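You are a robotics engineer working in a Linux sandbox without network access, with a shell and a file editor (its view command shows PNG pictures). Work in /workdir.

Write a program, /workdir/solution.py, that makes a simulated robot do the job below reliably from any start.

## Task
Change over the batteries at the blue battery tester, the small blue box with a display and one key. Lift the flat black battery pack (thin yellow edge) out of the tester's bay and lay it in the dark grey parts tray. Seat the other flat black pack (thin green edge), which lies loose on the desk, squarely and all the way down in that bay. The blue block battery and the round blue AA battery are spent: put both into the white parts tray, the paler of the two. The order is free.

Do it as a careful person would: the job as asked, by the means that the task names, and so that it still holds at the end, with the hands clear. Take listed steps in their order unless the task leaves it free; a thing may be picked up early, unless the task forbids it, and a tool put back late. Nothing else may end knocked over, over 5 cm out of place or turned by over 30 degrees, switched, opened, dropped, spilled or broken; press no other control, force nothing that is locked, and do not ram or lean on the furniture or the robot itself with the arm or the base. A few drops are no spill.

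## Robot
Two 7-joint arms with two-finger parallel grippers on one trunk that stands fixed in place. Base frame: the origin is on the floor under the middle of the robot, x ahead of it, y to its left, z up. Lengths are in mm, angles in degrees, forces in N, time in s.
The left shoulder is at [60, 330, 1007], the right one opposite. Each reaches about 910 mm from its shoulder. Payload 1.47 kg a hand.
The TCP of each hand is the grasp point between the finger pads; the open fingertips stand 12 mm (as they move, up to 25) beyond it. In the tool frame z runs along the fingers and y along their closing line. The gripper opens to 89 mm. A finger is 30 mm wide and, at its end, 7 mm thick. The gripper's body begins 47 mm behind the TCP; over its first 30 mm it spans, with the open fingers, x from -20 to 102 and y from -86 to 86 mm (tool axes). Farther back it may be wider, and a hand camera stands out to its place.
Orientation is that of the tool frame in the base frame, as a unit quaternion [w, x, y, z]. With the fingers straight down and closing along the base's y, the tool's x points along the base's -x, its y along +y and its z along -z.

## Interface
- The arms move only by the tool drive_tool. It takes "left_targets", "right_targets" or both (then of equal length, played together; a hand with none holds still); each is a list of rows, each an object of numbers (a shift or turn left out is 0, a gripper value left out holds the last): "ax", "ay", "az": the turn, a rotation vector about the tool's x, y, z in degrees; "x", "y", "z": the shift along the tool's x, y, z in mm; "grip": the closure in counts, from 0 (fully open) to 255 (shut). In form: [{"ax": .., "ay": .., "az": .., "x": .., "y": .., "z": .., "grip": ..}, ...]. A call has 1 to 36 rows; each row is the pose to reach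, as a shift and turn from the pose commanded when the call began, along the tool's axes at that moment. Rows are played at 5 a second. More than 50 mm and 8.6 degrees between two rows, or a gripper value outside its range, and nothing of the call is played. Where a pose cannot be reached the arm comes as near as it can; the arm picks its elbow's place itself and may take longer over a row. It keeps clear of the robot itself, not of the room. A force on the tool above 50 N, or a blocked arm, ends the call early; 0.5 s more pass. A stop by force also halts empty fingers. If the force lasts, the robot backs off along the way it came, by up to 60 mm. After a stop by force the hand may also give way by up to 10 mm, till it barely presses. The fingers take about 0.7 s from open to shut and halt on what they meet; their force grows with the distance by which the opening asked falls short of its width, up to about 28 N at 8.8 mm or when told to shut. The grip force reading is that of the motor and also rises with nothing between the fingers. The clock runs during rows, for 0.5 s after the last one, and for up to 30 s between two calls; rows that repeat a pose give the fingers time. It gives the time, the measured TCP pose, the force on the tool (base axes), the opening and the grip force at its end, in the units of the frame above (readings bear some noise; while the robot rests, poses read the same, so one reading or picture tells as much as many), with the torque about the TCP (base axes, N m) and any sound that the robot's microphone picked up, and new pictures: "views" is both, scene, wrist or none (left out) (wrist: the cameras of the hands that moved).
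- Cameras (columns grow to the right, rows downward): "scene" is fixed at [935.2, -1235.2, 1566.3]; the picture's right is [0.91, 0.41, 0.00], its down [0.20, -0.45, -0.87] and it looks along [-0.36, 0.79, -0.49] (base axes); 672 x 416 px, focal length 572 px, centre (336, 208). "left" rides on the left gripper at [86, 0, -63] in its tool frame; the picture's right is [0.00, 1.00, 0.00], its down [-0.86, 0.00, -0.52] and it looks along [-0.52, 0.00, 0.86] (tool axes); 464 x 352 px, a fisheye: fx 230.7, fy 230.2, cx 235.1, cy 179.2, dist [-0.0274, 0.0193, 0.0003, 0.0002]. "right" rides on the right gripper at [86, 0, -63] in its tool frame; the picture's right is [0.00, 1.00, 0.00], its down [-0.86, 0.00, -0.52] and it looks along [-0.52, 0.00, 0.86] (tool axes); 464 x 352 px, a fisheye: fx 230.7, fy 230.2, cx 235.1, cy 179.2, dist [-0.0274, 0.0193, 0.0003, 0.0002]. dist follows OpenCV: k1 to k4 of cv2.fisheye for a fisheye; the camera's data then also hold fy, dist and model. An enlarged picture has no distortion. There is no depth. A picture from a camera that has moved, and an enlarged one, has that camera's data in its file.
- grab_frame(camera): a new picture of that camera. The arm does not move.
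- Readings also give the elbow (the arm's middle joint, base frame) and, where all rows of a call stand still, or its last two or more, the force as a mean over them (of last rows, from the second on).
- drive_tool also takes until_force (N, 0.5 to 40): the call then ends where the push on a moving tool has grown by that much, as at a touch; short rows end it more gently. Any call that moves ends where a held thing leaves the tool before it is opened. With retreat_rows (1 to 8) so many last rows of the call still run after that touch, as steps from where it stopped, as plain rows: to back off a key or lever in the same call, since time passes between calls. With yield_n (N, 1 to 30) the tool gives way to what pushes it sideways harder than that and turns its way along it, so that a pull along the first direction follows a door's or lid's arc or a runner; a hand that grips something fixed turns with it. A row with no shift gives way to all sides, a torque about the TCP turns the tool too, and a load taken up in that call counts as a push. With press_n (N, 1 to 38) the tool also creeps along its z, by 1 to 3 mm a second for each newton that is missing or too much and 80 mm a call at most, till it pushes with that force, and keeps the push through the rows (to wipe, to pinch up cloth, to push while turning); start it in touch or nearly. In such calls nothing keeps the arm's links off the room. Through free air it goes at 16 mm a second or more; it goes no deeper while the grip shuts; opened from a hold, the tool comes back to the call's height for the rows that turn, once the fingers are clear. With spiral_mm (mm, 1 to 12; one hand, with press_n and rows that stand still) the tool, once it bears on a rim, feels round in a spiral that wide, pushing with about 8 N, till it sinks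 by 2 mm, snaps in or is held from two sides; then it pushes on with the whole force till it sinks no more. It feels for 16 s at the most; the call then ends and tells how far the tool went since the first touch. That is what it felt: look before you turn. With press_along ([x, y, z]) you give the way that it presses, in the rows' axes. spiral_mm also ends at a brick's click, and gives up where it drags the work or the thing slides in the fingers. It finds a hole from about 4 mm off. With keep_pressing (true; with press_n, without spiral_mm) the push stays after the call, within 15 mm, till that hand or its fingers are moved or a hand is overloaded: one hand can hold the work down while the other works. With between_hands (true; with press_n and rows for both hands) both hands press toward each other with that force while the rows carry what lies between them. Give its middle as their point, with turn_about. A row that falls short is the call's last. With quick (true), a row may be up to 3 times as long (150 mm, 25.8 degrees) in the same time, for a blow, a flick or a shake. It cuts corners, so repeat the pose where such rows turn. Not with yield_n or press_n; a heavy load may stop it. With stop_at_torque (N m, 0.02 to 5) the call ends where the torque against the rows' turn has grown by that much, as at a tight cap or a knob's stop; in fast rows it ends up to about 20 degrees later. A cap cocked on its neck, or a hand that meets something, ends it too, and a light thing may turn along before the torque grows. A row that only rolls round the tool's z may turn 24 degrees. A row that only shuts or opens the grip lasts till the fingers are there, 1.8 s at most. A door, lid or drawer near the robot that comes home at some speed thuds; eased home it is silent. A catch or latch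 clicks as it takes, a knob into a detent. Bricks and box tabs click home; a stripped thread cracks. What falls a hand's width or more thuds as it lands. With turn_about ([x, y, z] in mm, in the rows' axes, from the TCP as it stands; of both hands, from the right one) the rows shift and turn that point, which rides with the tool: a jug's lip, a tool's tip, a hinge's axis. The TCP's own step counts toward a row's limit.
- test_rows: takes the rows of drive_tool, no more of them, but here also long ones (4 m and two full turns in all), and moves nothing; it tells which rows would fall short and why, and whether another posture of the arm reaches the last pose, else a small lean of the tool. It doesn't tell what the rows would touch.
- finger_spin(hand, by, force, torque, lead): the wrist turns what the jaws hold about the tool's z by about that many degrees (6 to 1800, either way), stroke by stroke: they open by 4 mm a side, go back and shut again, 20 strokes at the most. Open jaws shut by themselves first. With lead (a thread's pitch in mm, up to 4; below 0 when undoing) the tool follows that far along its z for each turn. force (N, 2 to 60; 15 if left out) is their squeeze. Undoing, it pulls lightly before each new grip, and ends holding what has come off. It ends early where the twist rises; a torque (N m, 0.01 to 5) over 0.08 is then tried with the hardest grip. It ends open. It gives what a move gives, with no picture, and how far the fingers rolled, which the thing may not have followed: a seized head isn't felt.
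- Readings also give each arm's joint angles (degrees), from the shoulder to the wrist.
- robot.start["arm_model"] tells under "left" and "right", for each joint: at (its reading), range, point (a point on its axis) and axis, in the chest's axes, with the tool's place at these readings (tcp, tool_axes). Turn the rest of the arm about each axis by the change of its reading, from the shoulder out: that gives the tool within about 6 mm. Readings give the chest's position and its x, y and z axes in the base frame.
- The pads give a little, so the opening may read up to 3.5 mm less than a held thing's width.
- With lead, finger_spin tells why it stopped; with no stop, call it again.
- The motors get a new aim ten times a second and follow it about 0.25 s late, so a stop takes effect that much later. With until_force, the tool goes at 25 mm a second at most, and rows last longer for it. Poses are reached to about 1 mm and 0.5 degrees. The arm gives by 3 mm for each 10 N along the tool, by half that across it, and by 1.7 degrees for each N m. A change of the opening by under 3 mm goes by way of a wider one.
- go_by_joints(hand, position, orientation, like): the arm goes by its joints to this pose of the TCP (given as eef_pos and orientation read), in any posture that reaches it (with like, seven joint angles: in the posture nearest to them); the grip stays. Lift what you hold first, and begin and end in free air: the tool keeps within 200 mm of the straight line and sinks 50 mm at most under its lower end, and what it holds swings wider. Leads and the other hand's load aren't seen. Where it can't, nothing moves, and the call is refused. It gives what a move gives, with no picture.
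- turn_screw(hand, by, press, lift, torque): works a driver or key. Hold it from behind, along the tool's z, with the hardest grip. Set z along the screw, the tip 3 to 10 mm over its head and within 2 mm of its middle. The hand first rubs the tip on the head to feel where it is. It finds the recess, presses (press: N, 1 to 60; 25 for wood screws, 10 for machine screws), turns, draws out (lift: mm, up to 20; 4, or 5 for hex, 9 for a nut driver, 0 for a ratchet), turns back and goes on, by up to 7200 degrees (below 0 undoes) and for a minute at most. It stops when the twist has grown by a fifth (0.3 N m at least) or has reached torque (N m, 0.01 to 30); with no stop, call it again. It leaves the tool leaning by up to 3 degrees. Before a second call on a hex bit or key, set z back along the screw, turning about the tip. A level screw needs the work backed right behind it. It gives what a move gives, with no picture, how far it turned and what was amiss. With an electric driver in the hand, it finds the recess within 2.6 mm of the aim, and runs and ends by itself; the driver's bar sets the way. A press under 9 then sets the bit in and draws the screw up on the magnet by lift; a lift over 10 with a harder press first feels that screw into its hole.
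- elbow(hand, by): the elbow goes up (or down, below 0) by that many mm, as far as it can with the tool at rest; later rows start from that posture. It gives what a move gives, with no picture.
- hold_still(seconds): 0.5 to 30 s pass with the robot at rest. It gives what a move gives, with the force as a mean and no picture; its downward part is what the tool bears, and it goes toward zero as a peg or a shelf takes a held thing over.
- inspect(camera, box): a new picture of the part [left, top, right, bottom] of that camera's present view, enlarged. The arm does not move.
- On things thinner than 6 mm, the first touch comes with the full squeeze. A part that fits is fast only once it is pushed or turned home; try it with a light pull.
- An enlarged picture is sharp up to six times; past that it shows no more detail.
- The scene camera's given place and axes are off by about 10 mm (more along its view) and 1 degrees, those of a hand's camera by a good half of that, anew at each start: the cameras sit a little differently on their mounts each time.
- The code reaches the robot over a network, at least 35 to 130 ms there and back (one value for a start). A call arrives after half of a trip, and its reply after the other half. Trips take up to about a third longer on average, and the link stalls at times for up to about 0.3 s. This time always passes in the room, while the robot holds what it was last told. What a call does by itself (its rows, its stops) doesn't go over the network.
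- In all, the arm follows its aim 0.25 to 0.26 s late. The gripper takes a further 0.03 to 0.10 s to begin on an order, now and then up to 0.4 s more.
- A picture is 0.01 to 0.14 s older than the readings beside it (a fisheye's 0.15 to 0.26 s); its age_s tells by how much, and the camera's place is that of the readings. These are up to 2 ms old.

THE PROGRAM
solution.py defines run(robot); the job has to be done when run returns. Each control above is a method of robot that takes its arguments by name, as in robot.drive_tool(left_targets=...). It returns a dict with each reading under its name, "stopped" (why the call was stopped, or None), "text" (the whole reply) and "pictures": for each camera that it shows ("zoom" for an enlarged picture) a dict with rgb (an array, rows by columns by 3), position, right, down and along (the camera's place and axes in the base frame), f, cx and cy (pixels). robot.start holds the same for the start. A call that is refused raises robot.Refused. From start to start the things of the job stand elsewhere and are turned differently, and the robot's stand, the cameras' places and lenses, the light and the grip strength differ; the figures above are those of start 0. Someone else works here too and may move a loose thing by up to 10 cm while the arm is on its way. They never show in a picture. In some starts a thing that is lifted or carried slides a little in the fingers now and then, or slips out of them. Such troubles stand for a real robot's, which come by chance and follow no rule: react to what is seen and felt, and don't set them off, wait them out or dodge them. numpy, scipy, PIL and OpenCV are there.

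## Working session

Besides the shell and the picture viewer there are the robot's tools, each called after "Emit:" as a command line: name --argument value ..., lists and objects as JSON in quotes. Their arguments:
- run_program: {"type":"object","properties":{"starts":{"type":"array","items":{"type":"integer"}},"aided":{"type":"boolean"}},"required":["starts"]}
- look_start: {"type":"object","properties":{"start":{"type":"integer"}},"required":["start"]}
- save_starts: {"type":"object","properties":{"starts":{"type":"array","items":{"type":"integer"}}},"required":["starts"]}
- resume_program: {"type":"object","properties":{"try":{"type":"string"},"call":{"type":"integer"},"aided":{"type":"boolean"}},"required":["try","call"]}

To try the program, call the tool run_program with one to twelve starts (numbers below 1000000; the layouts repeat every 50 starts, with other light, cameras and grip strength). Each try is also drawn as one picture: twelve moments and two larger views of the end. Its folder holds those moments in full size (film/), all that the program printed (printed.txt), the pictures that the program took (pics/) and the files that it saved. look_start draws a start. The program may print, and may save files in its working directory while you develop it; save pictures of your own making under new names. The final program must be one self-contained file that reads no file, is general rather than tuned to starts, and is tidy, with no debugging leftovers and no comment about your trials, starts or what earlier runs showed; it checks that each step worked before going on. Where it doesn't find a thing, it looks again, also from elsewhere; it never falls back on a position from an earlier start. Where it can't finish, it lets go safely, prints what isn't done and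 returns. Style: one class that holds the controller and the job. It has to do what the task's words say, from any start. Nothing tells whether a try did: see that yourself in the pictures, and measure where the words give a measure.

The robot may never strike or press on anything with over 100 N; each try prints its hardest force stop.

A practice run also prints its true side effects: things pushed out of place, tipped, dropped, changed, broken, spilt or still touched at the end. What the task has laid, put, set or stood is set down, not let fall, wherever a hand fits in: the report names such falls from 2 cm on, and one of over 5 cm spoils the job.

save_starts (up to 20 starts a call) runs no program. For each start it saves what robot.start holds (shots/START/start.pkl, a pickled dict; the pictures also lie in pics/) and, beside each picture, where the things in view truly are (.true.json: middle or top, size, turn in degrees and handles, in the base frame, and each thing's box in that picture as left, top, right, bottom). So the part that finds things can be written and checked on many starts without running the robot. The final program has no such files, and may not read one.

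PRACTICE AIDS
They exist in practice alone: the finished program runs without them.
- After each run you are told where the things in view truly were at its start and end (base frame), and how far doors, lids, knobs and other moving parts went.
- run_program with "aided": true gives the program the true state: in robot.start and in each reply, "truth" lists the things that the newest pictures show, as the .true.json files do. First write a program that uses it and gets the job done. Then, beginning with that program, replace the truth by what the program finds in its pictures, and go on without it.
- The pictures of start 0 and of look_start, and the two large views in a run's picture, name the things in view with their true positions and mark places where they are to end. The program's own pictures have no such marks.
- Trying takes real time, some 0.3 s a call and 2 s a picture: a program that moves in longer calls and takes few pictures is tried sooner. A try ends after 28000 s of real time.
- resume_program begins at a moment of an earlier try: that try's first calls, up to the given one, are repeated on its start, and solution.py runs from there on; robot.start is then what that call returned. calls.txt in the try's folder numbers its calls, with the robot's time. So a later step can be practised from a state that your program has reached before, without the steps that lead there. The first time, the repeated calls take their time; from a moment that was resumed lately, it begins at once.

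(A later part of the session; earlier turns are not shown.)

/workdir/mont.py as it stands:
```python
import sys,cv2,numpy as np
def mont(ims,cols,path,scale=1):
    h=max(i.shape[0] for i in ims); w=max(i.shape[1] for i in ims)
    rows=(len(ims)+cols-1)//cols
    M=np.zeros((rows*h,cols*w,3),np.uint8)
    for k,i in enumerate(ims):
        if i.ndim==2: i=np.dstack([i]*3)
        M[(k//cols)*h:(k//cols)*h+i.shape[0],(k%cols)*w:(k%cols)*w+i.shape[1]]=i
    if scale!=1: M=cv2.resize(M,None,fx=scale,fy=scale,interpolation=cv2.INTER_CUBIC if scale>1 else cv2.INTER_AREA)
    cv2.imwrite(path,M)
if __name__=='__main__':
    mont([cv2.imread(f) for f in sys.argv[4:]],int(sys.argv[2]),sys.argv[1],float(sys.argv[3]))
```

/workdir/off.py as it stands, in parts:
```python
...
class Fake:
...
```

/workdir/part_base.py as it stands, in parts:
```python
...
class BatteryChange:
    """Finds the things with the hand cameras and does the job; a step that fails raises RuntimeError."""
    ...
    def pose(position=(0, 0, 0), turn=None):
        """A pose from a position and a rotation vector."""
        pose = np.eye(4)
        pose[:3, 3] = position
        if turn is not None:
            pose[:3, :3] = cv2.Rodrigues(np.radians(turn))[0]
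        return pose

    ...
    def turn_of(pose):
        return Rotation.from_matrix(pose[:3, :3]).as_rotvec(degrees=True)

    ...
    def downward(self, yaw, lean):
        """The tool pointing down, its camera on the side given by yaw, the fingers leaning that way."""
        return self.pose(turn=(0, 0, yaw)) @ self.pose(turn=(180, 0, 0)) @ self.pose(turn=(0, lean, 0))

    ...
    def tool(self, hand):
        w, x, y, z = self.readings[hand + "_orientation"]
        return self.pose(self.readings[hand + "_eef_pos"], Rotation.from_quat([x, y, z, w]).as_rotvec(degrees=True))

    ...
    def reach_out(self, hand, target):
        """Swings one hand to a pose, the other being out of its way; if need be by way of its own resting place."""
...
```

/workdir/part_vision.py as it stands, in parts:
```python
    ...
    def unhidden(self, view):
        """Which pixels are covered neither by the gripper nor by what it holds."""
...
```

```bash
    def examine(self, name, skew=0.0):
        """Looks closely at the thing and its neighbours; returns the last view, or None if it is not there."""
        expected = self.things[name]
        hand = self.go_over(expected[:3, 3], 210, skew)
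        view = self.look(hand, expected[:3, 3], 170)
        for other, pose in self.things.items():
            if other != name and self.apart(pose, expected) < 120:
                self.locate(view, other, 15, exactly=False)
        if self.locate(view, name, 15, exactly=False) or self.locate(view, name, 120, exactly=False):
            centre = self.things[name][:3, 3]
            if self.apart(self.things[name], expected) > 30:
                hand = self.go_over(centre, 210, skew)
            view = self.look(hand, centre, max(SIZE[name]) / 2 + 28)
            if self.locate(view, name, 20):
                return view
        return None

    def survey(self, names, stations):
        """Looks over the desk from high up; returns the places where each thing may be, the likeliest first."""
        sightings = {name: [] for name in names}
        for x, y in stations:
            view = self.look(self.go_over((x, y, self.desk), 400), (x, y, self.desk), 240)
            for name in names:
                sightings[name] += self.outlines(view, name, (x, y), 240)
        return {name: [pose for _, pose in sorted(fits, key=lambda fit: -fit[0])] for name, fits in sightings.items()}

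    def find(self, name):
        """Looks for the thing where it was, from three sides, and then all over the desk; returns the last view."""
        def guesses():
            if name in self.things:
                known = self.things[name]
                yield from ((known, skew) for skew in (0, 50, -50))
            for stations in SURVEYS:
                poses = [pose for pose in self.survey([name], stations)[name] if not self.taken(name, pose)]
                yield from ((pose, 0) for pose in poses[:3])

        for self.things[name], skew in guesses():
            view = self.examine(name, skew)
            if view is not None:
                return view
        self.things.pop(name, None)
        raise RuntimeError(f"the {name} is nowhere to be seen")

    def take_stock(self):
        """Finds all things roughly, and learns the prints of the tester and of the pack that sits in its bay."""
        sightings = self.survey([name for name in SIZE if name != "yellow pack"], SURVEYS[0])
        if sightings["tester"]:
            self.things["tester"] = sightings["tester"][0]
        view = self.find("tester")
        tester = self.things["tester"]
        self.things["yellow pack"] = tester @ self.seat_in_tester
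        self.learn("panel", view, tester, SIZE["tester"], 0.25, [((BAY_X, 0, 0), (42, 60)), (KEY, KEY_SIZE)])
        self.learn("label", view, self.things["yellow pack"], SIZE["yellow pack"], 0.2)
        for name, poses in sightings.items():
            poses = [pose for pose in poses if not self.taken(name, pose)]
            if poses:
                self.things.setdefault(name, poses[0])

    def free_spots(self, name):
        """Places near the thing where a fresh picture shows bare desk all round, the nearest first."""
        pose, pitch = self.things[name], 2.0
        middle = self.level(*(pose[:2, 3] + (600, 0)) / 2, self.desk)
        view = self.look(self.go_over(middle[:3, 3], 380), middle[:3, 3], 240)
        rgb, valid = self.flatten(view, middle, 220, pitch)
        redness, blueness, _ = np.moveaxis(self.tints(cv2.blur(rgb, (3, 3))) - self.desk_tint[view["hand"]], -1, 0)
        points = self.apply(middle, self.on_plane(np.argwhere(valid >= 0), valid.shape, pitch)).reshape(rgb.shape)
        bare = (np.abs(redness) < 0.07) & (np.abs(redness + blueness) < 0.06) & (valid > 0)
        bare = cv2.medianBlur((bare | (self.outside(pose, SIZE[name], points) < 10)).astype(np.uint8), 3)
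        free = pitch * cv2.distanceTransform(np.pad(bare, 1), cv2.DIST_L2, 5)[1:-1, 1:-1]
        spots = points[::10, ::10][free[::10, ::10] > max(SIZE[name]) / 2 + 22]
        return sorted(spots + (0, 0, SIZE[name][2]), key=lambda spot: np.linalg.norm(spot - pose[:3, 3]))

    # ---------------------------------------------------------------- planning

    def grasps(self, name):
        """All ways to hold the thing, with the patch where the pads touch it over its middle."""
        length, width, _ = SIZE[name]
        depth, grasps = GRIP_DEPTH[name], []
        for turn, span, cost in ((0, width, 0), (180, width, 0), (90, length, 3), (270, length, 3)):
            for lean in range(0, 43, 3):
                cos, tan = np.cos(np.radians(lean)), np.tan(np.radians(lean)) + 1e-6
                back = -depth / 2 * tan
                front = min(back + 30 / cos, depth / 2 / tan)
                tool = self.downward(0, lean)
                corner = self.apply(tool, (-15, 0, self.fingertip(span)))
                tool = self.pose(turn=(0, 0, turn)) @ self.pose((-(back + front) / 2, 0, -depth) - corner) @ tool
                grasps += [{"hand": hand, "tool": tool, "span": span, "cost": cost + lean / 10} for hand in SIDE]
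        return grasps

    def room(self, name, pose, grasp):
        """The least gap between the other things and the opened fingers, and the thing too if it is to be put there."""
        half, tip = (grasp["span"] + PLAY) / 2, self.fingertip(grasp["span"])
        x, side, outer, up = np.meshgrid(np.linspace(-15, 15, 5), (-1, 1), (0, 1), (0, 5, 10, 15, 20))
        points = self.apply(grasp["tool"], np.stack([x, side * (half + outer * (7 + up / 5)), tip - up], -1))
        points = points.reshape(-1, 3)
        if pose is not self.things[name]:
            base = np.stack(np.meshgrid(np.linspace(-0.5, 0.5, 9), np.linspace(-0.5, 0.5, 9), -1), -1)
            points = np.vstack([points, base.reshape(-1, 3) * SIZE[name]])
        points, gaps = self.apply(pose, points), [99.0]
        for other, place in self.things.items():
            size = SIZE[other]
            if other == name or self.apart(place, pose) > 150:
                continue
            if other == "tester" and self.outside(place, size, pose[:3, 3]) < 0:
                place, size = place @ self.pose(KEY), KEY_SIZE
            gap = self.outside(place, size, points[points[:, 2] < place[2, 3] + 1])
            gaps += list(np.maximum(gap, -TRAY_WALL - gap) if "tray" in other else gap)
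        return min(gaps)

    def effort(self, name, pose, grasp):
        """How awkward it is to hold the thing so at this pose; inf where the arm cannot or there is no room."""
        tool = pose @ grasp["tool"]
        strain = self.strain(grasp["hand"], tool)
        if strain < np.inf:
            strain = max(strain, self.strain(grasp["hand"], self.raised(tool, HOVER)))
        if strain == np.inf:
            return strain
        room = self.room(name, pose, grasp)
        return strain + max(7 - room, 0) / 2 if room > 1 else np.inf

    def places(self, name):
        """The poses in which the thing may end."""
        goal = self.things[GOAL[name]]
        if GOAL[name] == "tester":
            return [goal @ self.seat_in_tester]
        top = SIZE[name][2] + TRAY_FLOOR - SIZE[GOAL[name]][2]
        return [goal @ self.level(slot, 0, top, yaw + skew)
                for slot in SLOTS[name] for yaw in (90, 270) for skew in (0, -12, 12, -22, 22)]

    def aloft(self, name, pose):
        """The pose of a thing at the height where it is carried."""
        return self.raised(pose, self.desk + CARRY_HEIGHT + SIZE[name][2] - pose[2, 3])

    def plan(self, name, start, grasps, places):
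        """The easiest grasp and place such that the arm can carry the thing there from the start, or None."""
        options = []
        for grasp in grasps:
            cost = grasp["cost"] + (self.effort(name, start, grasp) if start is self.things[name] else 0)
            if cost < np.inf:
                options += [(cost + self.effort(name, place, grasp) + self.apart(start, place) / 100, grasp, place)
                            for place in places]
        options = sorted((option for option in options if option[0] < np.inf), key=lambda option: option[0])
        for _, grasp, place in options[:40]:
            if self.route(grasp["hand"], *(self.aloft(name, pose) @ grasp["tool"] for pose in (start, place))):
                return grasp, place
        return None

    def detour(self, name):
        """A grasp and a free place on the desk from which a second grasp can take the thing to its goal."""
        grasps, places = self.grasps(name), self.places(name)
        first = [grasp for grasp in grasps if self.effort(name, self.things[name], grasp) < np.inf]
        second = [grasp for grasp in grasps if any(self.effort(name, place, grasp) < np.inf for place in places)]
        for spot in self.free_spots(name)[:120] if first and second else []:
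            stops = [self.level(*spot, yaw) for yaw in range(0, 360, 20)]
            stops = [stop for stop in stops if any(self.effort(name, stop, grasp) < 0.7 for grasp in second[::2])]
            plan = self.plan(name, self.things[name], first, stops)
            if plan and self.plan(name, plan[1], [grasp for grasp in second if self.effort(name, plan[1], grasp) < 2],
                                  places):
                return plan
        raise RuntimeError("no grip takes it to its place")

    # ---------------------------------------------------------------- handling

    def held(self, hand):
        """The pose of what the hand holds."""
        return self.tool(hand) @ self.holding[hand][1]

    def grips(self, hand):
        return -5 < self.opening(hand) - self.holding[hand][2] < 3

    def check_grip(self, hand):
        if not self.grips(hand):
            raise RuntimeError("it is not between the fingers")

    def finger_depth(self, name, tool, opening):
        """How far the fingertips reach below the thing's top."""
        corners = [(x, y * (opening / 2 + 7), self.fingertip(opening)) for x in (-15, 15) for y in (-1, 1)]
        return -self.apply(np.linalg.inv(self.things[name]) @ tool, corners)[:, 2].min()

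    def approach(self, name, grasp):
        """Brings the hand over the thing and looks again, since it may have been moved meanwhile."""
        hand, expected = grasp["hand"], self.things[name]
        hover = self.raised(expected @ grasp["tool"], HOVER)
        self.reach_out(hand, self.within_reach(hand, self.raised(hover, self.desk + FREE_HEIGHT - hover[2, 3])))
        self.move(hand, hover)
        view = self.look(hand, expected[:3, 3], 55)
        if not self.locate(view, name, 15) or not self.alike(self.things[name], expected, 6, 8):
            raise RuntimeError("it is no longer where it was")

    def pick(self, name, grasp):
        """Feels with the opened fingers for what the thing lies on, and grips it just clear of that."""
        hand, span, height = grasp["hand"], grasp["span"], SIZE[name][2]
        tool = self.things[name] @ grasp["tool"]
        self.move(hand, self.raised(tool, HOVER - 10), span + PLAY)
        self.lower(hand, height + 3 - self.finger_depth(name, self.tool(hand), span + PLAY))
        felt = self.finger_depth(name, self.tool(hand), span + PLAY)
        if abs(felt - height) < 2.5:
            self.things[name], felt = self.raised(self.things[name], height - felt), height
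        depth = min(GRIP_DEPTH[name], felt - 0.3)
        if depth < 0.35 * GRIP_DEPTH[name] + 0.2:
            raise RuntimeError("the fingers met something above it")
        tool = self.raised(self.things[name] @ grasp["tool"], GRIP_DEPTH[name] - depth)
        self.settle(hand, tool)
        self.set_fingers(hand, 0)
        self.holding[hand] = (name, np.linalg.inv(tool) @ self.things[name], span)
        self.check_grip(hand)

    def carry(self, hand, place):
        """Lifts the held thing and takes it, low over the desk, to above this place."""
        name, in_hand, _ = self.holding[hand]
        lifted, end = (self.aloft(name, pose) @ np.linalg.inv(in_hand) for pose in (self.held(hand), place))
        self.move(hand, lifted, stride=5.0)
        route = self.route(hand, lifted, end)
        if route is None:
            raise RuntimeError("the arm has no way there")
        self.travel(hand, route)
        self.check_grip(hand)

    def let_go(self, hand):
        """Opens the fingers a little, notes where the thing should be, and lifts them clear of it."""
        name, _, span = self.holding[hand]
        pose = self.held(hand)
        top = pose[2, 3] if self.grips(hand) else self.desk + SIZE[name][2]
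        self.things[name], self.holding[hand] = self.level(*pose[:2, 3], top, self.yaw_of(pose)), None
        tool = self.tool(hand)
        self.drive(hand, [tool] * 4, max(span, self.opening(hand)) + PLAY)
        self.drive(hand, self.line(tool, self.raised(tool, 20), 5))

    def lay(self, hand, place):
        """Lowers the held thing till it rests at the height of this place, and lets go."""
        self.lower(hand, self.held(hand)[2, 3] - place[2, 3] + 4)
        self.check_grip(hand)
        if self.held(hand)[2, 3] - place[2, 3] > 8:
            raise RuntimeError("something is in the way below it")
        self.let_go(hand)

    def lay_in_tray(self, hand, place):
        """Looks again for the tray, follows it if it has been moved, and lays the held thing into it."""
        name, in_hand, span = self.holding[hand]
        tray, grasp = GOAL[name], {"hand": hand, "tool": np.linalg.inv(in_hand), "span": span, "cost": 0}
        for _ in range(3):
            expected = self.things[tray]
            view = self.look(hand, expected[:3, 3], 200)
            if not self.locate(view, tray, 12) and not self.locate(view, tray, 120):
                raise RuntimeError(f"the {tray} is no longer where it was")
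            shift = self.things[tray] @ np.linalg.inv(expected)
            if self.alike(self.things[tray], expected, 8, 6):
                self.move(hand, self.aloft(name, shift @ place) @ grasp["tool"])
                return self.lay(hand, place)
            for other, pose in self.things.items():
                if other in GOAL and other != name and self.outside(expected, SIZE[tray], pose[:3, 3]) < 0:
                    self.things[other] = shift @ pose
            plan = self.plan(name, self.held(hand), [grasp], self.places(name))
            if plan is None:
                break
            place = plan[1]
            self.carry(hand, place)
        raise RuntimeError(f"the {tray} has been moved")

    def see_held_pack(self, hand):
        """The held pack's pose and its seat, from one picture, so that the camera's errors cancel."""
        name, _, span = self.holding[hand]
        self.check_grip(hand)
        view = self.look(hand, self.things["tester"] @ self.seat_in_tester[:, 3] @ np.eye(4, 3), 60)
        pack = self.read_print(dict(view, holding=None), name, self.held(hand), 20)
        if pack is None:
            raise RuntimeError("it is not to be seen in the hand")
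        self.holding[hand] = view["holding"] = (name, np.linalg.inv(view["tool"]) @ pack, span)
        if not self.locate(view, "tester", 30):
            raise RuntimeError("the tester is not to be seen")
        return pack, self.things["tester"] @ self.seat_in_tester

    def seat(self, hand):
        """Steers the held pack over the bay by sight, lowers it in, lets go and presses it home."""
        for _ in range(8):
            pack, seat = self.see_held_pack(hand)
            above = self.raised(seat, BAY_DEPTH + 3)
            if self.apart(pack, seat) > 0.3 or abs(self.wrap(self.yaw_of(pack) - self.yaw_of(seat))) > 0.4 \
                    or not self.alike(pack, above, 1.5, 1.5):
                self.move(hand, above @ np.linalg.inv(self.holding[hand][1]), stride=5.0)
                continue
            self.lower(hand, pack[2, 3] - seat[2, 3] + 1.5)
            pack, seat = self.see_held_pack(hand)
            if self.apart(pack, seat) < 1.2 and self.alike(pack, seat, BAY_DEPTH - 1, 3):
                self.let_go(hand)
                self.set_fingers(hand, 0)
                self.lower(hand, self.finger_depth("green pack", self.tool(hand), 0) * -1 + 5, force=4.0)
                return
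            self.move(hand, self.raised(self.tool(hand), 8), stride=3.0)
        raise RuntimeError("it does not go into the bay")

    def recover(self):
        """After a failed step: sets a held thing down where it came from, or else where it is."""
        for hand in SIDE:
            if self.holding[hand]:
                name = self.holding[hand][0]
                try:
                    self.check_grip(hand)
                    self.carry(hand, self.things[name])
                except self.troubles:
                    pass
                if self.grips(hand):
                    drop = self.held(hand)[2, 3] - SIZE[name][2] - self.desk + 4
                    self.lower(hand, drop, slowly=drop)
                self.let_go(hand)

    # ---------------------------------------------------------------- the job

    def is_home(self, name):
        """Finds the thing and its goal, and tells whether it lies in it as it should."""
        goal = GOAL[name]
        self.find(goal)
        view = self.find(name)
        if goal == "tester":
            if self.apart(self.things[name], self.things[goal]) > 40:
                return False
            pack, tester = (self.read_print(view, part, self.things[part], 10) for part in (name, goal))
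            return pack is not None and tester is not None and self.alike(pack, tester @ self.seat_in_tester, 1.6, 2.5)
        _, length, width, middle, _, _ = OUTLINE[name]
        corners = [(middle + x * length, y * width, 0) for x in (-0.5, 0.5) for y in (-0.5, 0.5)]
        return self.outside(self.things[goal], SIZE[goal], self.apply(self.things[name], corners)).max() < 2 - TRAY_WALL

    def transfer(self, name):
        """Takes the thing to its goal or, where no single grip does that, to a place from which one does."""
        direct = self.plan(name, self.things[name], self.grasps(name), self.places(name))
        grasp, place = direct or self.detour(name)
        hand = grasp["hand"]
        self.approach(name, grasp)
        self.pick(name, grasp)
        self.carry(hand, place)
        if not direct:
            self.lay(hand, place)
        elif GOAL[name] == "tester":
            self.seat(hand)
        else:
            self.lay_in_tray(hand, place)

    def bring_home(self, name):
        """Works on one thing till it is seen in its place; returns how many tries that took, or None if it is not."""
        for tries in range(7):
            try:
                if self.is_home(name):
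                    return tries
                if name == "green pack" and self.outside(self.things["tester"], SIZE["tester"],
                                                         self.things.get("yellow pack", np.eye(4))[:3, 3]) < 0:
                    return None
                if tries < 6:
                    self.transfer(name)
            except self.troubles as trouble:
                print(f"{name}: {trouble}")
                self.recover()
                if name not in self.things or GOAL[name] not in self.things:
                    return None
        return None

    def run(self):
        """Goes through the things till one round finds them all in place."""
        undone = list(GOAL)
        try:
            for hand in ("right", "left"):
                self.calibrate(hand)
            self.take_stock()
            for _ in range(3):
                tries = {name: self.bring_home(name) for name in GOAL}
                undone = [name for name in GOAL if tries[name] is None]
                if all(count == 0 for count in tries.values()):
                    break
        except self.troubles as trouble:
            print(f"Giving up: {trouble}")
        for hand in SIDE:
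            try:
                self.recover()
                self.park(hand)
            except self.troubles as trouble:
                print(f"The {hand} hand is not parked: {trouble}")
        for name in undone:
            print(f"Not done: the {name} is not seen in the {GOAL[name]}.")
        if not undone:
            print("Done: all four batteries are seen in their places.")


def run(robot):
    BatteryChange(robot).run()
E
cat > /workdir/dev_log.py <<'E'


# ---- dev only
import pickle, time, traceback
def run(robot):
    T={}; L=open('log.txt','w'); V=[]
    TN={'tester':'battery tester','grey tray':'grey parts tray','white tray':'white parts tray','green pack':'green-edged battery pack','yellow pack':'yellow-edged battery pack','block battery':'block battery','AA battery':'aa battery'}
    np.set_printoptions(suppress=True,precision=1,linewidth=200)
    st={'n':0,'clock':0,'d':0}
    def say(*a): print(f"{st['n']:3d} {st['clock']:6.1f}"+'  '*st['d'],*a,file=L,flush=True)
    class P:
        start=robot.start; Refused=robot.Refused
        def __getattr__(s,n):
            def f(**k):
                st['n']+=1
                try: o=getattr(robot,n)(**k)
                except robot.Refused as e: say('REFUSED',n,e); raise
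                for t in o.get('truth') or []: T[t['name']]=t
                st['clock']=o.get('clock',st['clock'])
                if o.get('stopped') and 'as much as was asked' not in o['stopped']: say('STOP',o['stopped'])
                if n!='inspect':
                    for key in o:
                        if 'sound' in key: say('SOUND',o[key])
                return o
            return f
    j=BatteryChange(P())
    def ps(p): return 'None' if p is None else f'{p[:3,3]} yaw {j.yaw_of(p):.1f} tilt {j.tilt_of(p):.1f}'
    def tr(name):
        t=T.get(TN[name])
        return '' if not t else f"true {t.get('centre',t.get('top'))} yaw {t.get('yaw')} tilt {t.get('tilt')} z {t.get('foot_top_z')}"
    def wrapm(n,fmt,pre=False):
        f=getattr(j,n)
        def g(*a,**k):
            t=time.process_time()
            if pre: say(n,*[x for x in a if isinstance(x,str)]); st['d']+=1
            try: r=f(*a,**k)
            except Exception as e:
                if pre: say('->',n,'raised',repr(e))
                raise
            finally:
                if pre: st['d']-=1
            if fmt: say(n,fmt(r,*a,**k),f'[{time.process_time()-t:.1f}s]' if time.process_time()-t>1.5 else '')
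            return r
        setattr(j,n,g)
    def gs(p):
        if not p: return 'None'
        g,pl=p; return f"{g['hand']} turn {j.yaw_of(g['tool']):.0f} lean {180-j.tilt_of(g['tool']):.0f} -> {ps(pl)}"
    for n in ('bring_home','transfer','recover','seat','take_stock','find'): wrapm(n,None,True)
    wrapm('fit_mount',lambda r,*a:'None' if r is None else f'{r[0][:3,3]} {j.turn_of(r[0])} desk {r[1]:.2f}')
    wrapm('locate',lambda r,v,name,reach,exactly=True:f"#{len(V)-1} {v['hand'][0]} {name} {reach} "+(f"{ps(j.things[name])} {tr(name)}" if r else 'NO'))
    wrapm('plan',lambda r,*a:gs(r)); wrapm('detour',lambda r,*a:gs(r),True); wrapm('is_home',lambda r,n:f'{n} {r}')
    wrapm('lower',lambda r,h,d,**k:f"{d:.1f} touched {r} F {j.readings[h+'_wrist_force']} z {j.tool(h)[2,3]:.1f}"+(f' held {ps(j.held(h))}' if j.holding[h] else ''))
    wrapm('pick',lambda r,n,g:f"{n} w {j.opening(g['hand'])} top {j.things[n][2,3]:.1f} depth {j.finger_depth(n,j.tool(g['hand']),g['span']):.1f} F {j.readings[g['hand']+'_wrist_force']} q {np.array(j.readings[g['hand']+'_joint angles'])}",True)
    wrapm('carry',lambda r,h,p:f"w {j.opening(h)} q {np.array(j.readings[h+'_joint angles'])}")
    def rel(r,h):
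        d=np.linalg.inv(r[1])@r[0]; return f"rel {np.round(d[:3,3],2).tolist()} {np.round(j.turn_of(d),2).tolist()} {tr('green pack')}"
    wrapm('see_held_pack',rel)
    lk=j.look
    def look(*a):
        v=lk(*a); V.append(dict(v,truth=dict(T),things=dict(j.things))); return v
    j.look=look
    try: j.run()
    except Exception: traceback.print_exc(file=L); traceback.print_exc()
    say('end',len(V),'pictures')
    pickle.dump({'views':V,'prints':j.prints,'mount':j.mount_error,'tint':j.desk_tint,'desk':j.desk},open('views.pkl','wb'))
E
cd /workdir && cat > mk.sh <<'E'
cat part_base.py part_vision.py part_find.py part_job.py $1 > solution.py
E
sh mk.sh dev_log.py; python3 -m pyflakes solution.py 2>&1 | head; python3 -c "import solution"; df -h . | tail -1
```

```text
python3.13: No module named pyflakes
/dev/vda        252G  1.9G   80G   3% /
```

Emit:
run_program --starts '[51]' --aided true

```text
start 51: the program ran to its end; ended at 2131 s after 1637 calls; force stops 0; side effects: none; picture: runs/010_start51/film.png
truly, at the start (base frame, mm): yellow-edged battery pack middle [732.0, -100.0, 767.0], turned -90.0 degrees; grey parts tray top [547.0, -208.0, 751.0], turned 10.0 degrees; green-edged battery pack middle [512.0, -106.0, 753.0], turned -54.0 degrees; battery tester bay top [732.0, -100.0, 764.0], turned -90.0 degrees; block battery middle [616.0, 200.0, 759.0], turned -90.0 degrees; white parts tray top [473.0, 123.0, 751.0], turned -107.0 degrees; aa battery middle [636.0, 84.0, 757.0], turned 17.0 degrees; parts tray middle [473.0, 123.0, 758.0], turned -107.0 degrees; parts tray middle [547.0, -208.0, 758.0], turned 10.0 degrees; test key middle [695.0, -124.0, 768.0], slid to -0.0 (shut 0.0, open 2.0); thumb stick middle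 [726.0, 226.0, 781.0], turned to 0.0 degrees (shut 0.0, open 20.0); battery tester middle [720.0, -100.0, 759.0], turned -90.0 degrees; ribbon cable middle [754.0, 204.0, 773.0], turned to 0.1 degrees (shut 0.0, open 50.0); pair of tweezers middle [732.0, 51.0, 755.0], turned -134.0 degrees; ribbon loop middle [771.0, 194.0, 776.0], turned to -0.0 degrees (shut 0.0, open 50.0); red circuit board middle [715.0, -320.0, 753.0], turned -90.0 degrees
truly, at the end (base frame, mm): yellow-edged battery pack middle [547.0, -203.0, 755.0], turned -170.0 degrees; grey parts tray top [547.0, -208.0, 751.0], turned 10.0 degrees; green-edged battery pack middle [508.0, -93.0, 753.0], turned -55.0 degrees; battery tester bay top [734.0, -99.0, 764.0], turned -90.0 degrees; block battery middle [476.0, 142.0, 760.0], turned -108.0 degrees; white parts tray top [473.0, 123.0, 751.0], turned -107.0 degrees; aa battery middle [569.0, 91.0, 757.0], turned 9.0 degrees; antistatic brush middle [698.0, -424.0, 758.0], turned -82.0 degrees
truly, parts that move: test key slides from 0 (shut) to 2 (open) mm: -0 at the start, -0 to -0 on the way, -0 at the end; thumb stick turns from 0 (shut) to 20 (open) degrees: 0 at the start, 0 to 0 on the way, 0 at the end; ribbon cable turns from 0 (shut) to 50 (open) degrees: 0.1 at the start, 0.1 to 0.1 on the way, 0.1 at the end; ribbon loop turns from 0 (shut) to 50 (open) degrees: -0 at the start, -0 to -0 on the way, -0 at the end; tweezer leg turns from 0 (shut) to 4 (open) degrees: -0 at the start, -0 to -0 on the way, -0 at the end; swivel cap turns from 0 (shut) to 360 (open) degrees: -0 at the start, -0 to -0 on the way, -0 at the end; thumb stick turns from 0 (shut) to 20 (open) degrees: 0 at the start, 0 to 0 on the way, 0 at the end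; flex contact pad turns from 0 (shut) to 50 (open) degrees: 2.1 at the start, 2.1 to 2.1 on the way, 2.1 at the end
block battery: it is no longer where it was
AA battery: the white tray is no longer where it was
AA battery: the white tray is no longer where it was
AA battery: the white tray is no longer where it was
AA battery: it is no longer where it was
AA battery: the white tray is no longer where it was
AA battery: the white tray is no longer where it was
green pack: the tester is not to be seen
green pack: the tester is not to be seen
green pack: the tester is not to be seen
green pack: the tester is not to be seen
green pack: the tester is not to be seen
green pack: the tester is not to be seen
AA battery: the white tray is no longer where it was
AA battery: the white tray is no longer where it was
AA battery: the white tray is no longer where it was
AA battery: the white tray is no longer where it was
AA battery: the white tray is no longer where it was
AA battery: the white tray is no longer where it was
green pack: the tester is not to be seen
green pack: the tester is not to be seen
green pack: it does not go into the bay
green pack: it does not go into the bay
green pack: it does not go into the bay
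green pack: it does not go into the bay
AA battery: the white tray is no longer where it was
AA battery: the white tray is no longer where it was
AA battery: the white tray is no longer where it was
AA battery: the white tray is no longer where it was
AA battery: the white tray is no longer where it was
AA battery: the white tray is no longer where it was
green pack: it does not go into the bay
green pack: the tester is not to be seen
green pack: it does not go into the bay
green pack: the tester is not to be seen
green pack: it does not go into the bay
green pack: it does not go into the bay
Not done: the AA battery is not seen in the white tray.
Not done: the green pack is not seen in the tester.
```

```bash
cd /workdir; head -70 runs/010_start51/log.txt | cut -c1-190; grep -n -m1 -B12 -A12 "tester is not" runs/010_start51/log.txt | cut -c1-200;  grep -m1 -B14  "does not go" runs/010_start51/log.txt | cut -c1-200
```

```text
 22   31.7 fit_mount [ 4.2 -6.   9.9] [-0.1 -0.   0.1] desk 750.41 
 47   62.2 fit_mount [-1.4  2.7  3. ] [-0.  -0.3 -0. ] desk 749.88 
 50   66.1 take_stock
 60   79.6   find tester
 63   84.2     locate #19 r tester 15 [719.9 -99.4 768.1] yaw -0.1 tilt 0.0 true [720.0, -100.0, 759.0] yaw -90.0 tilt 0 z [750.0, 768.0] 
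 64   84.2     locate #20 r tester 20 [719.6 -99.7 768.1] yaw 0.0 tilt 0.0 true [720.0, -100.0, 759.0] yaw -90.0 tilt 0 z [750.0, 768.0] 
 64   84.2 bring_home block battery
 64   84.2   find white tray
 67   87.9     locate #21 r white tray 15 [472.3 124.2 766.1] yaw 72.6 tilt 0.0 true [473.0, 123.0, 751.0] yaw -107.0 tilt None z None 
 68   87.9     locate #22 r white tray 20 [472.3 123.7 766.1] yaw 72.5 tilt 0.0 true [473.0, 123.0, 751.0] yaw -107.0 tilt None z None 
 68   87.9   find block battery
 71   91.6     locate #23 r AA battery 15 [635.3  85.2 764.4] yaw 16.0 tilt 0.0 true [636.0, 84.0, 757.0] yaw 17.0 tilt 0 z [750.0, 764.0] 
 71   91.6     locate #23 r block battery 15 [617.6 201.1 767.6] yaw 0.5 tilt 0.0 true [616.0, 200.0, 759.0] yaw -90.0 tilt 90 z [750.0, 767.0] 
 72   91.6     locate #24 r block battery 20 [617.6 200.8 767.6] yaw -0.0 tilt 0.0 true [616.0, 200.0, 759.0] yaw -90.0 tilt 90 z [750.0, 767.0] 
 72   91.6   is_home block battery False 
 72   91.6   transfer block battery
 72   91.6     plan left turn 0 lean 0 -> [478.  141.9 768.6] yaw -17.5 tilt 0.0 
 77   99.0     locate #25 l block battery 15 NO 
 77   99.0     -> transfer raised RuntimeError('it is no longer where it was')
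 77   99.0   recover
 77   99.0   find white tray
 81  103.2     locate #26 l white tray 15 [473.6 123.1 766.1] yaw 72.6 tilt 0.0 true [473.0, 123.0, 751.0] yaw -107.0 tilt None z None 
 82  103.2     locate #27 l white tray 20 [473.4 123.1 766.1] yaw 72.5 tilt 0.0 true [473.0, 123.0, 751.0] yaw -107.0 tilt None z None 
 82  103.2   find block battery
 85  106.7     locate #28 l AA battery 15 [635.8  84.1 764.4] yaw 16.3 tilt 0.0 true [636.0, 84.0, 757.0] yaw 17.0 tilt 0 z [750.0, 764.0] 
 85  106.7     locate #28 l block battery 15 [619.  200.2 767.6] yaw -0.3 tilt 0.0 true [616.0, 200.0, 759.0] yaw -90.0 tilt 90 z [750.0, 767.0] 
 86  106.7     locate #29 l block battery 20 [618.5 200.  767.6] yaw -0.0 tilt 0.0 true [616.0, 200.0, 759.0] yaw -90.0 tilt 90 z [750.0, 767.0] 
 86  106.7   is_home block battery False 
 86  106.7   transfer block battery
 86  106.7     plan left turn 0 lean 0 -> [479.1 141.2 768.6] yaw -17.5 tilt 0.0 
 90  111.6     locate #30 l block battery 15 [618.8 200.  767.6] yaw -0.9 tilt 0.0 true [616.0, 200.0, 759.0] yaw -90.0 tilt 90 z [750.0, 767.0] 
 90  111.6     pick block battery
 92  117.3       lower 46.7 touched True F [-1.0, 0.3, -0.1] z 774.9 
 96  122.0     pick block battery w 26.4 top 767.9 depth 14.4 F [0.2, -0.6, 0.3] q [ 14.   33.7  -1.  103.1   0.4  43.1  12. ] 
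 98  126.3     carry w 26.4 q [ 19.1  12.6   5.1 130.   -1.4  37.6   7.8] 
100  127.5     locate #31 l white tray 12 [473.7 122.7 766.1] yaw 72.2 tilt 0.0 true [473.0, 123.0, 751.0] yaw -107.0 tilt None z None 
102  132.2     lower 35.4 touched True F [0.6, -0.1, 0.8] z 779.6 held [478.8 140.7 768.7] yaw -17.8 tilt 0.3 
104  135.3   find white tray
109  139.9     locate #32 l block battery 15 [478.7 141.8 767.6] yaw -18.5 tilt 0.0 true [476.0, 142.0, 760.0] yaw -108.0 tilt 90 z [751.0, 769.0] 
109  139.9     locate #32 l white tray 15 [473.8 123.3 766.1] yaw 72.7 tilt 0.0 true [473.0, 123.0, 751.0] yaw -107.0 tilt None z None 
110  139.9     locate #33 l white tray 20 [473.5 123.2 766.1] yaw 72.4 tilt 0.0 true [473.0, 123.0, 751.0] yaw -107.0 tilt None z None 
110  139.9   find block battery
113  142.2     locate #34 l white tray 15 [473.6 123.1 766.1] yaw 72.5 tilt 0.0 true [473.0, 123.0, 751.0] yaw -107.0 tilt None z None 
113  142.2     locate #34 l block battery 15 [478.5 141.5 767.6] yaw -18.1 tilt 0.0 true [476.0, 142.0, 760.0] yaw -108.0 tilt 90 z [751.0, 769.0] 
114  142.2     locate #35 l block battery 20 [478.1 141.  767.6] yaw -18.5 tilt 0.0 true [476.0, 142.0, 760.0] yaw -108.0 tilt 90 z [751.0, 769.0] 
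114  142.2   is_home block battery True 
114  142.2 bring_home AA battery
114  142.2   find white tray
117  144.7     locate #36 l block battery 15 [478.6 141.6 767.6] yaw -18.4 tilt 0.0 true [476.0, 142.0, 760.0] yaw -108.0 tilt 90 z [751.0, 769.0] 
117  144.7     locate #36 l white tray 15 [473.6 123.1 766.1] yaw 72.7 tilt 0.0 true [473.0, 123.0, 751.0] yaw -107.0 tilt None z None 
118  144.7     locate #37 l white tray 20 [473.5 122.9 766.1] yaw 72.8 tilt 0.0 true [473.0, 123.0, 751.0] yaw -107.0 tilt None z None 
118  144.7   find AA battery
121  147.6     locate #38 l AA battery 15 [636.9  84.4 764.4] yaw 16.5 tilt 0.0 true [636.0, 84.0, 757.0] yaw 17.0 tilt 0 z [750.0, 764.0] 
122  147.6     locate #39 l AA battery 20 [636.7  84.2 764.4] yaw 16.8 tilt 0.0 true [636.0, 84.0, 757.0] yaw 17.0 tilt 0 z [750.0, 764.0] 
122  147.6   is_home AA battery False 
122  147.6   transfer AA battery
122  147.6     plan left turn 0 lean 0 -> [466.6 101.  765.4] yaw -17.2 tilt 0.0 
126  152.2     locate #40 l AA battery 15 [633.   83.1 764.4] yaw 15.6 tilt 0.0 true [636.0, 84.0, 757.0] yaw 17.0 tilt 0 z [750.0, 764.0] 
126  152.2     pick AA battery
128  157.7       lower 44.6 touched True F [-0.3, 0.0, -0.1] z 775.3 
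132  162.3     pick AA battery w 14.1 top 764.6 depth 13.4 F [-0.4, 0.0, -0.7] q [23.4 42.8  0.  87.5 -0.1 50.1 38.8] 
134  166.8     carry w 14.1 q [ 21.6  13.3   7.6 129.3  -2.8  37.4  14.2] 
136  168.0     locate #41 l white tray 12 NO 
136  168.0     locate #41 l white tray 120 NO 
136  168.0     -> transfer raised RuntimeError('the white tray is no longer where it was')
136  168.0   recover
138  171.3     carry w 14.1 q [23.2 39.9  0.3 86.7 -0.1 53.4 38.7] 
140  179.1     lower 36.1 touched True F [0.4, 0.2, 0.3] z 776.3 held [633.3  80.9 764.1] yaw 15.2 tilt 0.2 
142  182.0   find white tray
147  187.4     locate #42 l block battery 15 [478.4 141.3 767.6] yaw -17.8 tilt 0.0 true [476.0, 142.0, 760.0] yaw -108.0 tilt 90 z [751.0, 769.0] 
227-339  446.0     locate #90 r green pack 15 [ 511.6 -105.6  757.1] yaw 36.3 tilt 0.0 true [512.0, -106.0, 753.0] yaw -54.0 tilt 0 z [750.0, 757.0] 
228-339  446.0     pick green pack
229-341  451.6       lower 47.6 touched True F [0.3, -0.2, 0.5] z 771.7 
230-345  456.2     pick green pack w 52.8 top 757.2 depth 4.7 F [0.5, -0.5, -0.2] q [ 25.6  22.1   0.6 124.    0.6  30.9 -10.6] 
231-347  461.1     carry w 52.8 q [22.6 58.1 -6.5 56.   5.1 63.2 16.9] 
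232-347  461.1     seat right
233-349  462.4       locate #91 r tester 30 [719.6 -99.5 768.4] yaw 0.1 tilt 0.0 true [720.0, -100.0, 759.0] yaw -90.0 tilt 0 z [750.0, 768.0] 
234-349  462.4       see_held_pack rel [-0.2, 0.1, 17.56] [0.18, 0.14, 0.12] true [732.0, -100.0, 785.0] yaw -90.0 tilt 0 z [782.0, 789.0] 
235-352  465.2       locate #92 r tester 30 [720.  -99.7 768.4] yaw -0.0 tilt 0.0 true [720.0, -100.0, 759.0] yaw -90.0 tilt 0 z [750.0, 768.0] 
236-352  465.2       see_held_pack rel [-0.04, 0.07, 6.91] [0.16, 0.11, 0.27] true [732.0, -100.0, 775.0] yaw -90.0 tilt 0 z [771.0, 778.0] 
237-353  467.8       lower 8.4 touched True F [0.9, 1.1, 0.8] z 791.3 held [731.6 -99.4 773.2] yaw 0.2 tilt 0.1 
238-355  469.1       locate #93 r tester 30 NO 
239:355  469.1       -> seat raised RuntimeError('the tester is not to be seen')
240-355  469.1     -> transfer raised RuntimeError('the tester is not to be seen')
241-355  469.1   recover
242-357  473.7     carry w 52.8 q [ 25.   18.1   1.5 123.   -0.8  36.2  -8.8] 
243-359  481.6     lower 36.6 touched True F [0.1, 0.2, 0.4] z 775.8 held [ 509.9 -105.7  757.6] yaw 35.8 tilt 0.5 
244-361  484.7   find tester
245-366  489.8     locate #94 r tester 15 [719.8 -99.  768. ] yaw 0.0 tilt 0.0 true [720.0, -100.0, 759.0] yaw -90.0 tilt 0 z [750.0, 768.0] 
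246-367  489.8     locate #95 r tester 20 [719.7 -99.2 768.3] yaw 0.0 tilt 0.0 true [720.0, -100.0, 759.0] yaw -90.0 tilt 0 z [750.0, 768.0] 
247-367  489.8   find green pack
248-370  493.0     locate #96 r yellow pack 15 [ 546.4 -201.6  758.7] yaw -79.7 tilt 0.0 true [547.0, -203.0, 755.0] yaw -170.0 tilt 0 z [751.0, 758.0] 
249-370  493.0     locate #96 r grey tray 15 [ 546.6 -207.   766.1] yaw 10.4 tilt 0.0 true [547.0, -208.0, 751.0] yaw 10.0 tilt None z None 
250-370  493.0     locate #96 r green pack 15 [ 509.9 -104.6  757.6] yaw 35.6 tilt 0.0 true [510.0, -106.0, 753.0] yaw -54.0 tilt 0 z [750.0, 757.0] 
251-371  493.0     locate #97 r green pack 20 [ 509.7 -104.9  757.3] yaw 35.8 tilt 0.0 true [510.0, -106.0, 753.0] yaw -54.0 tilt 0 z [750.0, 757.0] 
916 1226.9       locate #231 r tester 30 [721.6 -98.9 768.4] yaw 0.0 tilt 0.0 true [722.0, -99.0, 759.0] yaw -90.0 tilt 0 z [750.0, 768.0] 
916 1226.9       see_held_pack rel [-0.92, 0.3, 7.4] [0.2, 0.15, 0.05] true [733.0, -99.0, 775.0] yaw -90.0 tilt 0 z [772.0, 779.0] 
919 1229.3       locate #232 r tester 30 [721.6 -98.6 768.8] yaw -0.1 tilt 0.0 true [722.0, -99.0, 759.0] yaw -90.0 tilt 0 z [750.0, 768.0] 
919 1229.3       see_held_pack rel [-0.09, 0.74, 6.26] [-0.3, -0.08, 0.18] true [734.0, -98.0, 774.0] yaw -90.0 tilt 0 z [770.0, 778.0] 
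922 1231.8       locate #233 r tester 30 [721.5 -98.8 768.9] yaw -0.1 tilt 0.0 true [722.0, -99.0, 759.0] yaw -90.0 tilt 0 z [750.0, 768.0] 
922 1231.8       see_held_pack rel [0.04, -0.61, 6.88] [0.2, -0.24, -0.18] true [734.0, -100.0, 775.0] yaw -90.0 tilt 0 z [771.0, 778.0] 
925 1234.2       locate #234 r tester 30 [721.5 -98.7 768.6] yaw -0.1 tilt 0.0 true [722.0, -99.0, 759.0] yaw -90.0 tilt 0 z [750.0, 768.0] 
925 1234.2       see_held_pack rel [-0.44, 0.21, 6.93] [-0.02, 0.14, -0.17] true [733.0, -99.0, 775.0] yaw -90.0 tilt 0 z [771.0, 778.0] 
928 1236.7       locate #235 r tester 30 [721.4 -98.7 768.8] yaw -0.1 tilt 0.0 true [722.0, -99.0, 759.0] yaw -90.0 tilt 0 z [750.0, 768.0] 
928 1236.7       see_held_pack rel [1.08, -0.46, 7.38] [0.15, -0.05, 0.11] true [735.0, -100.0, 775.0] yaw -90.0 tilt 0 z [772.0, 779.0] 
931 1239.1       locate #236 r tester 30 [721.4 -98.7 768.6] yaw -0.1 tilt 0.0 true [722.0, -99.0, 759.0] yaw -90.0 tilt 0 z [750.0, 768.0] 
931 1239.1       see_held_pack rel [-0.3, 0.12, 6.07] [0.04, -0.06, 0.15] true [734.0, -99.0, 774.0] yaw -90.0 tilt 0 z [770.0, 777.0] 
934 1241.5       locate #237 r tester 30 [721.7 -98.9 768.5] yaw -0.1 tilt 0.0 true [722.0, -99.0, 759.0] yaw -90.0 tilt 0 z [750.0, 768.0] 
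934 1241.5       see_held_pack rel [-0.31, 0.08, 7.89] [0.0, -0.1, 0.16] true [734.0, -99.0, 776.0] yaw -90.0 tilt 0 z [772.0, 779.0] 
935 1242.7       -> seat raised RuntimeError('it does not go into the bay')
```

```bash
cd /workdir && cat >> off.py <<'E'
def load(run):
    D=pickle.load(open(glob.glob(f'runs/{run}*/views.pkl')[0],'rb')); j=BatteryChange(Fake(1))
    j.prints,j.mount_error,j.desk_tint,j.desk=D['prints'],D['mount'],D['tint'],D['desk']
    return j,D['views']
def shown(j,v,mask=True):
    f=v['rgb'].astype(float); im=np.clip(255*(f/np.percentile(f,99.5))**.7,0,255).astype(np.uint8)[...,::-1].copy()
    if mask: cv2.drawContours(im,cv2.findContours(j.unhidden(v),cv2.RETR_LIST,cv2.CHAIN_APPROX_NONE)[0],-1,(0,255,0),1)
    return im
E
cat > sv.py <<'E'
from off import *
j,V=load(sys.argv[1]); ims=[]
for k in map(int,sys.argv[2:]):
    im=shown(j,V[k]); cv2.putText(im,str(k),(5,20),0,.7,(0,255,255),2); ims.append(im)
mont(ims,min(4,len(ims)),'v/a.png',1)
E
python3 sv.py 010 25 30 31 41 40 91 92 93; sed -n 335,356p runs/010_start51/calls.txt | cut -c1-200
```

```text
335 442.5 s inspect
336 443.6 s go_by_joints
337 444.7 s drive_tool
338 446.0 s hold_still
339 446.0 s inspect
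340 447.1 s drive_tool
341 451.6 s drive_tool
342 452.6 s drive_tool
343 453.5 s drive_tool
344 454.5 s drive_tool
345 456.2 s drive_tool
346 458.4 s drive_tool
347 461.1 s drive_tool
348 462.4 s hold_still
349 462.5 s inspect
350 464.0 s drive_tool
351 465.2 s hold_still
352 465.3 s inspect
353 467.8 s drive_tool
354 469.1 s hold_still
355 469.2 s inspect
356 471.1 s drive_tool
```

View /workdir/v/a.png

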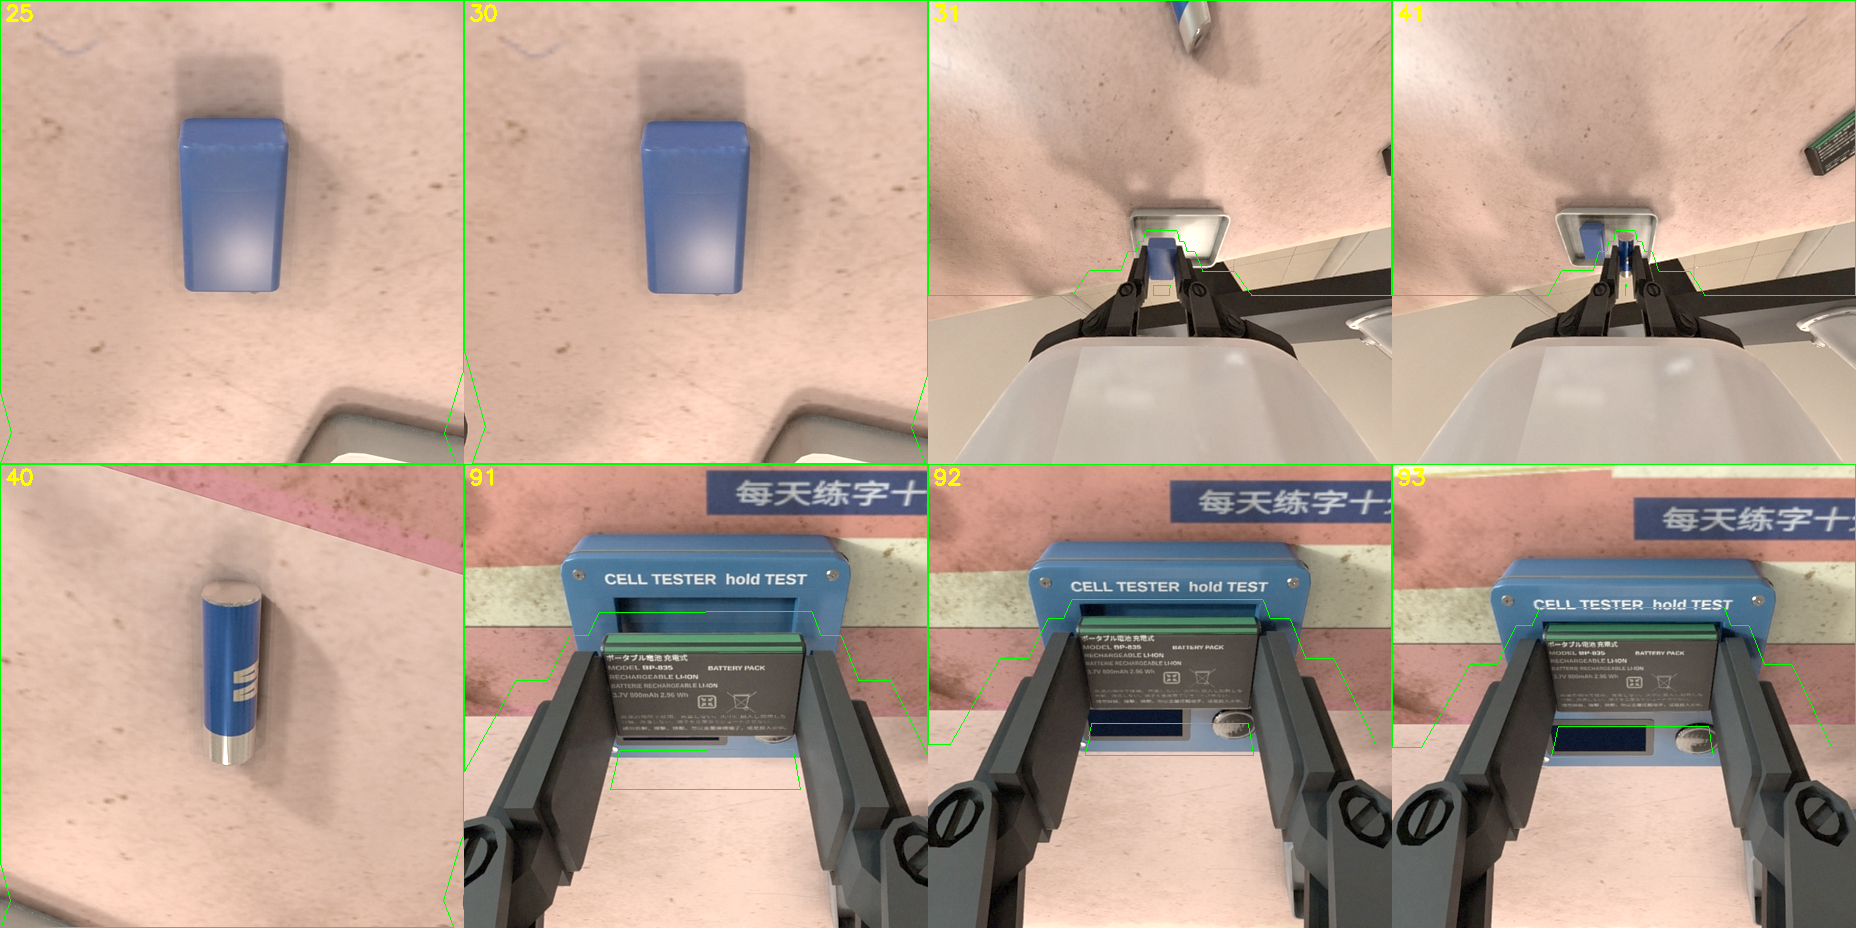

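```bash
cd /workdir && cat > dev_x.py <<'E'

def run(robot):
    j=BatteryChange(robot); h='right'; np.set_printoptions(suppress=True,precision=2,linewidth=200)
    L=open('log.txt','w')
    j.reach_out(h,j.pose((730,-100,850))@j.downward(0,10))
    T0=j.tool(h); C=np.eye(4)
    def do(tag,rows,**k):
        nonlocal C
        j.readings=robot.drive_tool(right_targets=rows,**k); r=rows[-1]
        C=C@j.pose([r.get(a,0) for a in 'xyz'],[r.get(a,0.) for a in ('ax','ay','az')])
        d=np.linalg.inv(T0@C)@j.tool(h); a=j.tool(h)
        j.readings=robot.hold_still(seconds=.7); e=np.linalg.inv(a)@j.tool(h)
        print(tag,'err',d[:3,3],j.turn_of(d),'then',e[:3,3],np.array(j.readings[h+'_joint angles']),file=L)
    for _ in range(4): do('zero',[{'x':0}]*2)
    for v in (.3,.3,.3,-.3,-.3,-.3): do(f'x{v}',[{'x':v}]*2)
    for v in (.3,.3,.3,-.3,-.3,-.3): do(f'y{v}',[{'y':v}]*2)
    for v in (8,-8,8,-8,8,-8): do(f'z{v}',[{'z':v*k/8} for k in range(1,9)]+[{'z':v}])
    for v in (8,-8,8,-8): do(f'uz{v}',[{'z':v*k/8} for k in range(1,9)],until_force=3)
    for _ in range(3): do('grip',[{'grip':100}]*3)
    for v in (3,-3,3,-3): do(f'x{v}',[{'x':v}]*5)
E
cat part_base.py dev_x.py > solution.py
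```

```text
(no output)
```

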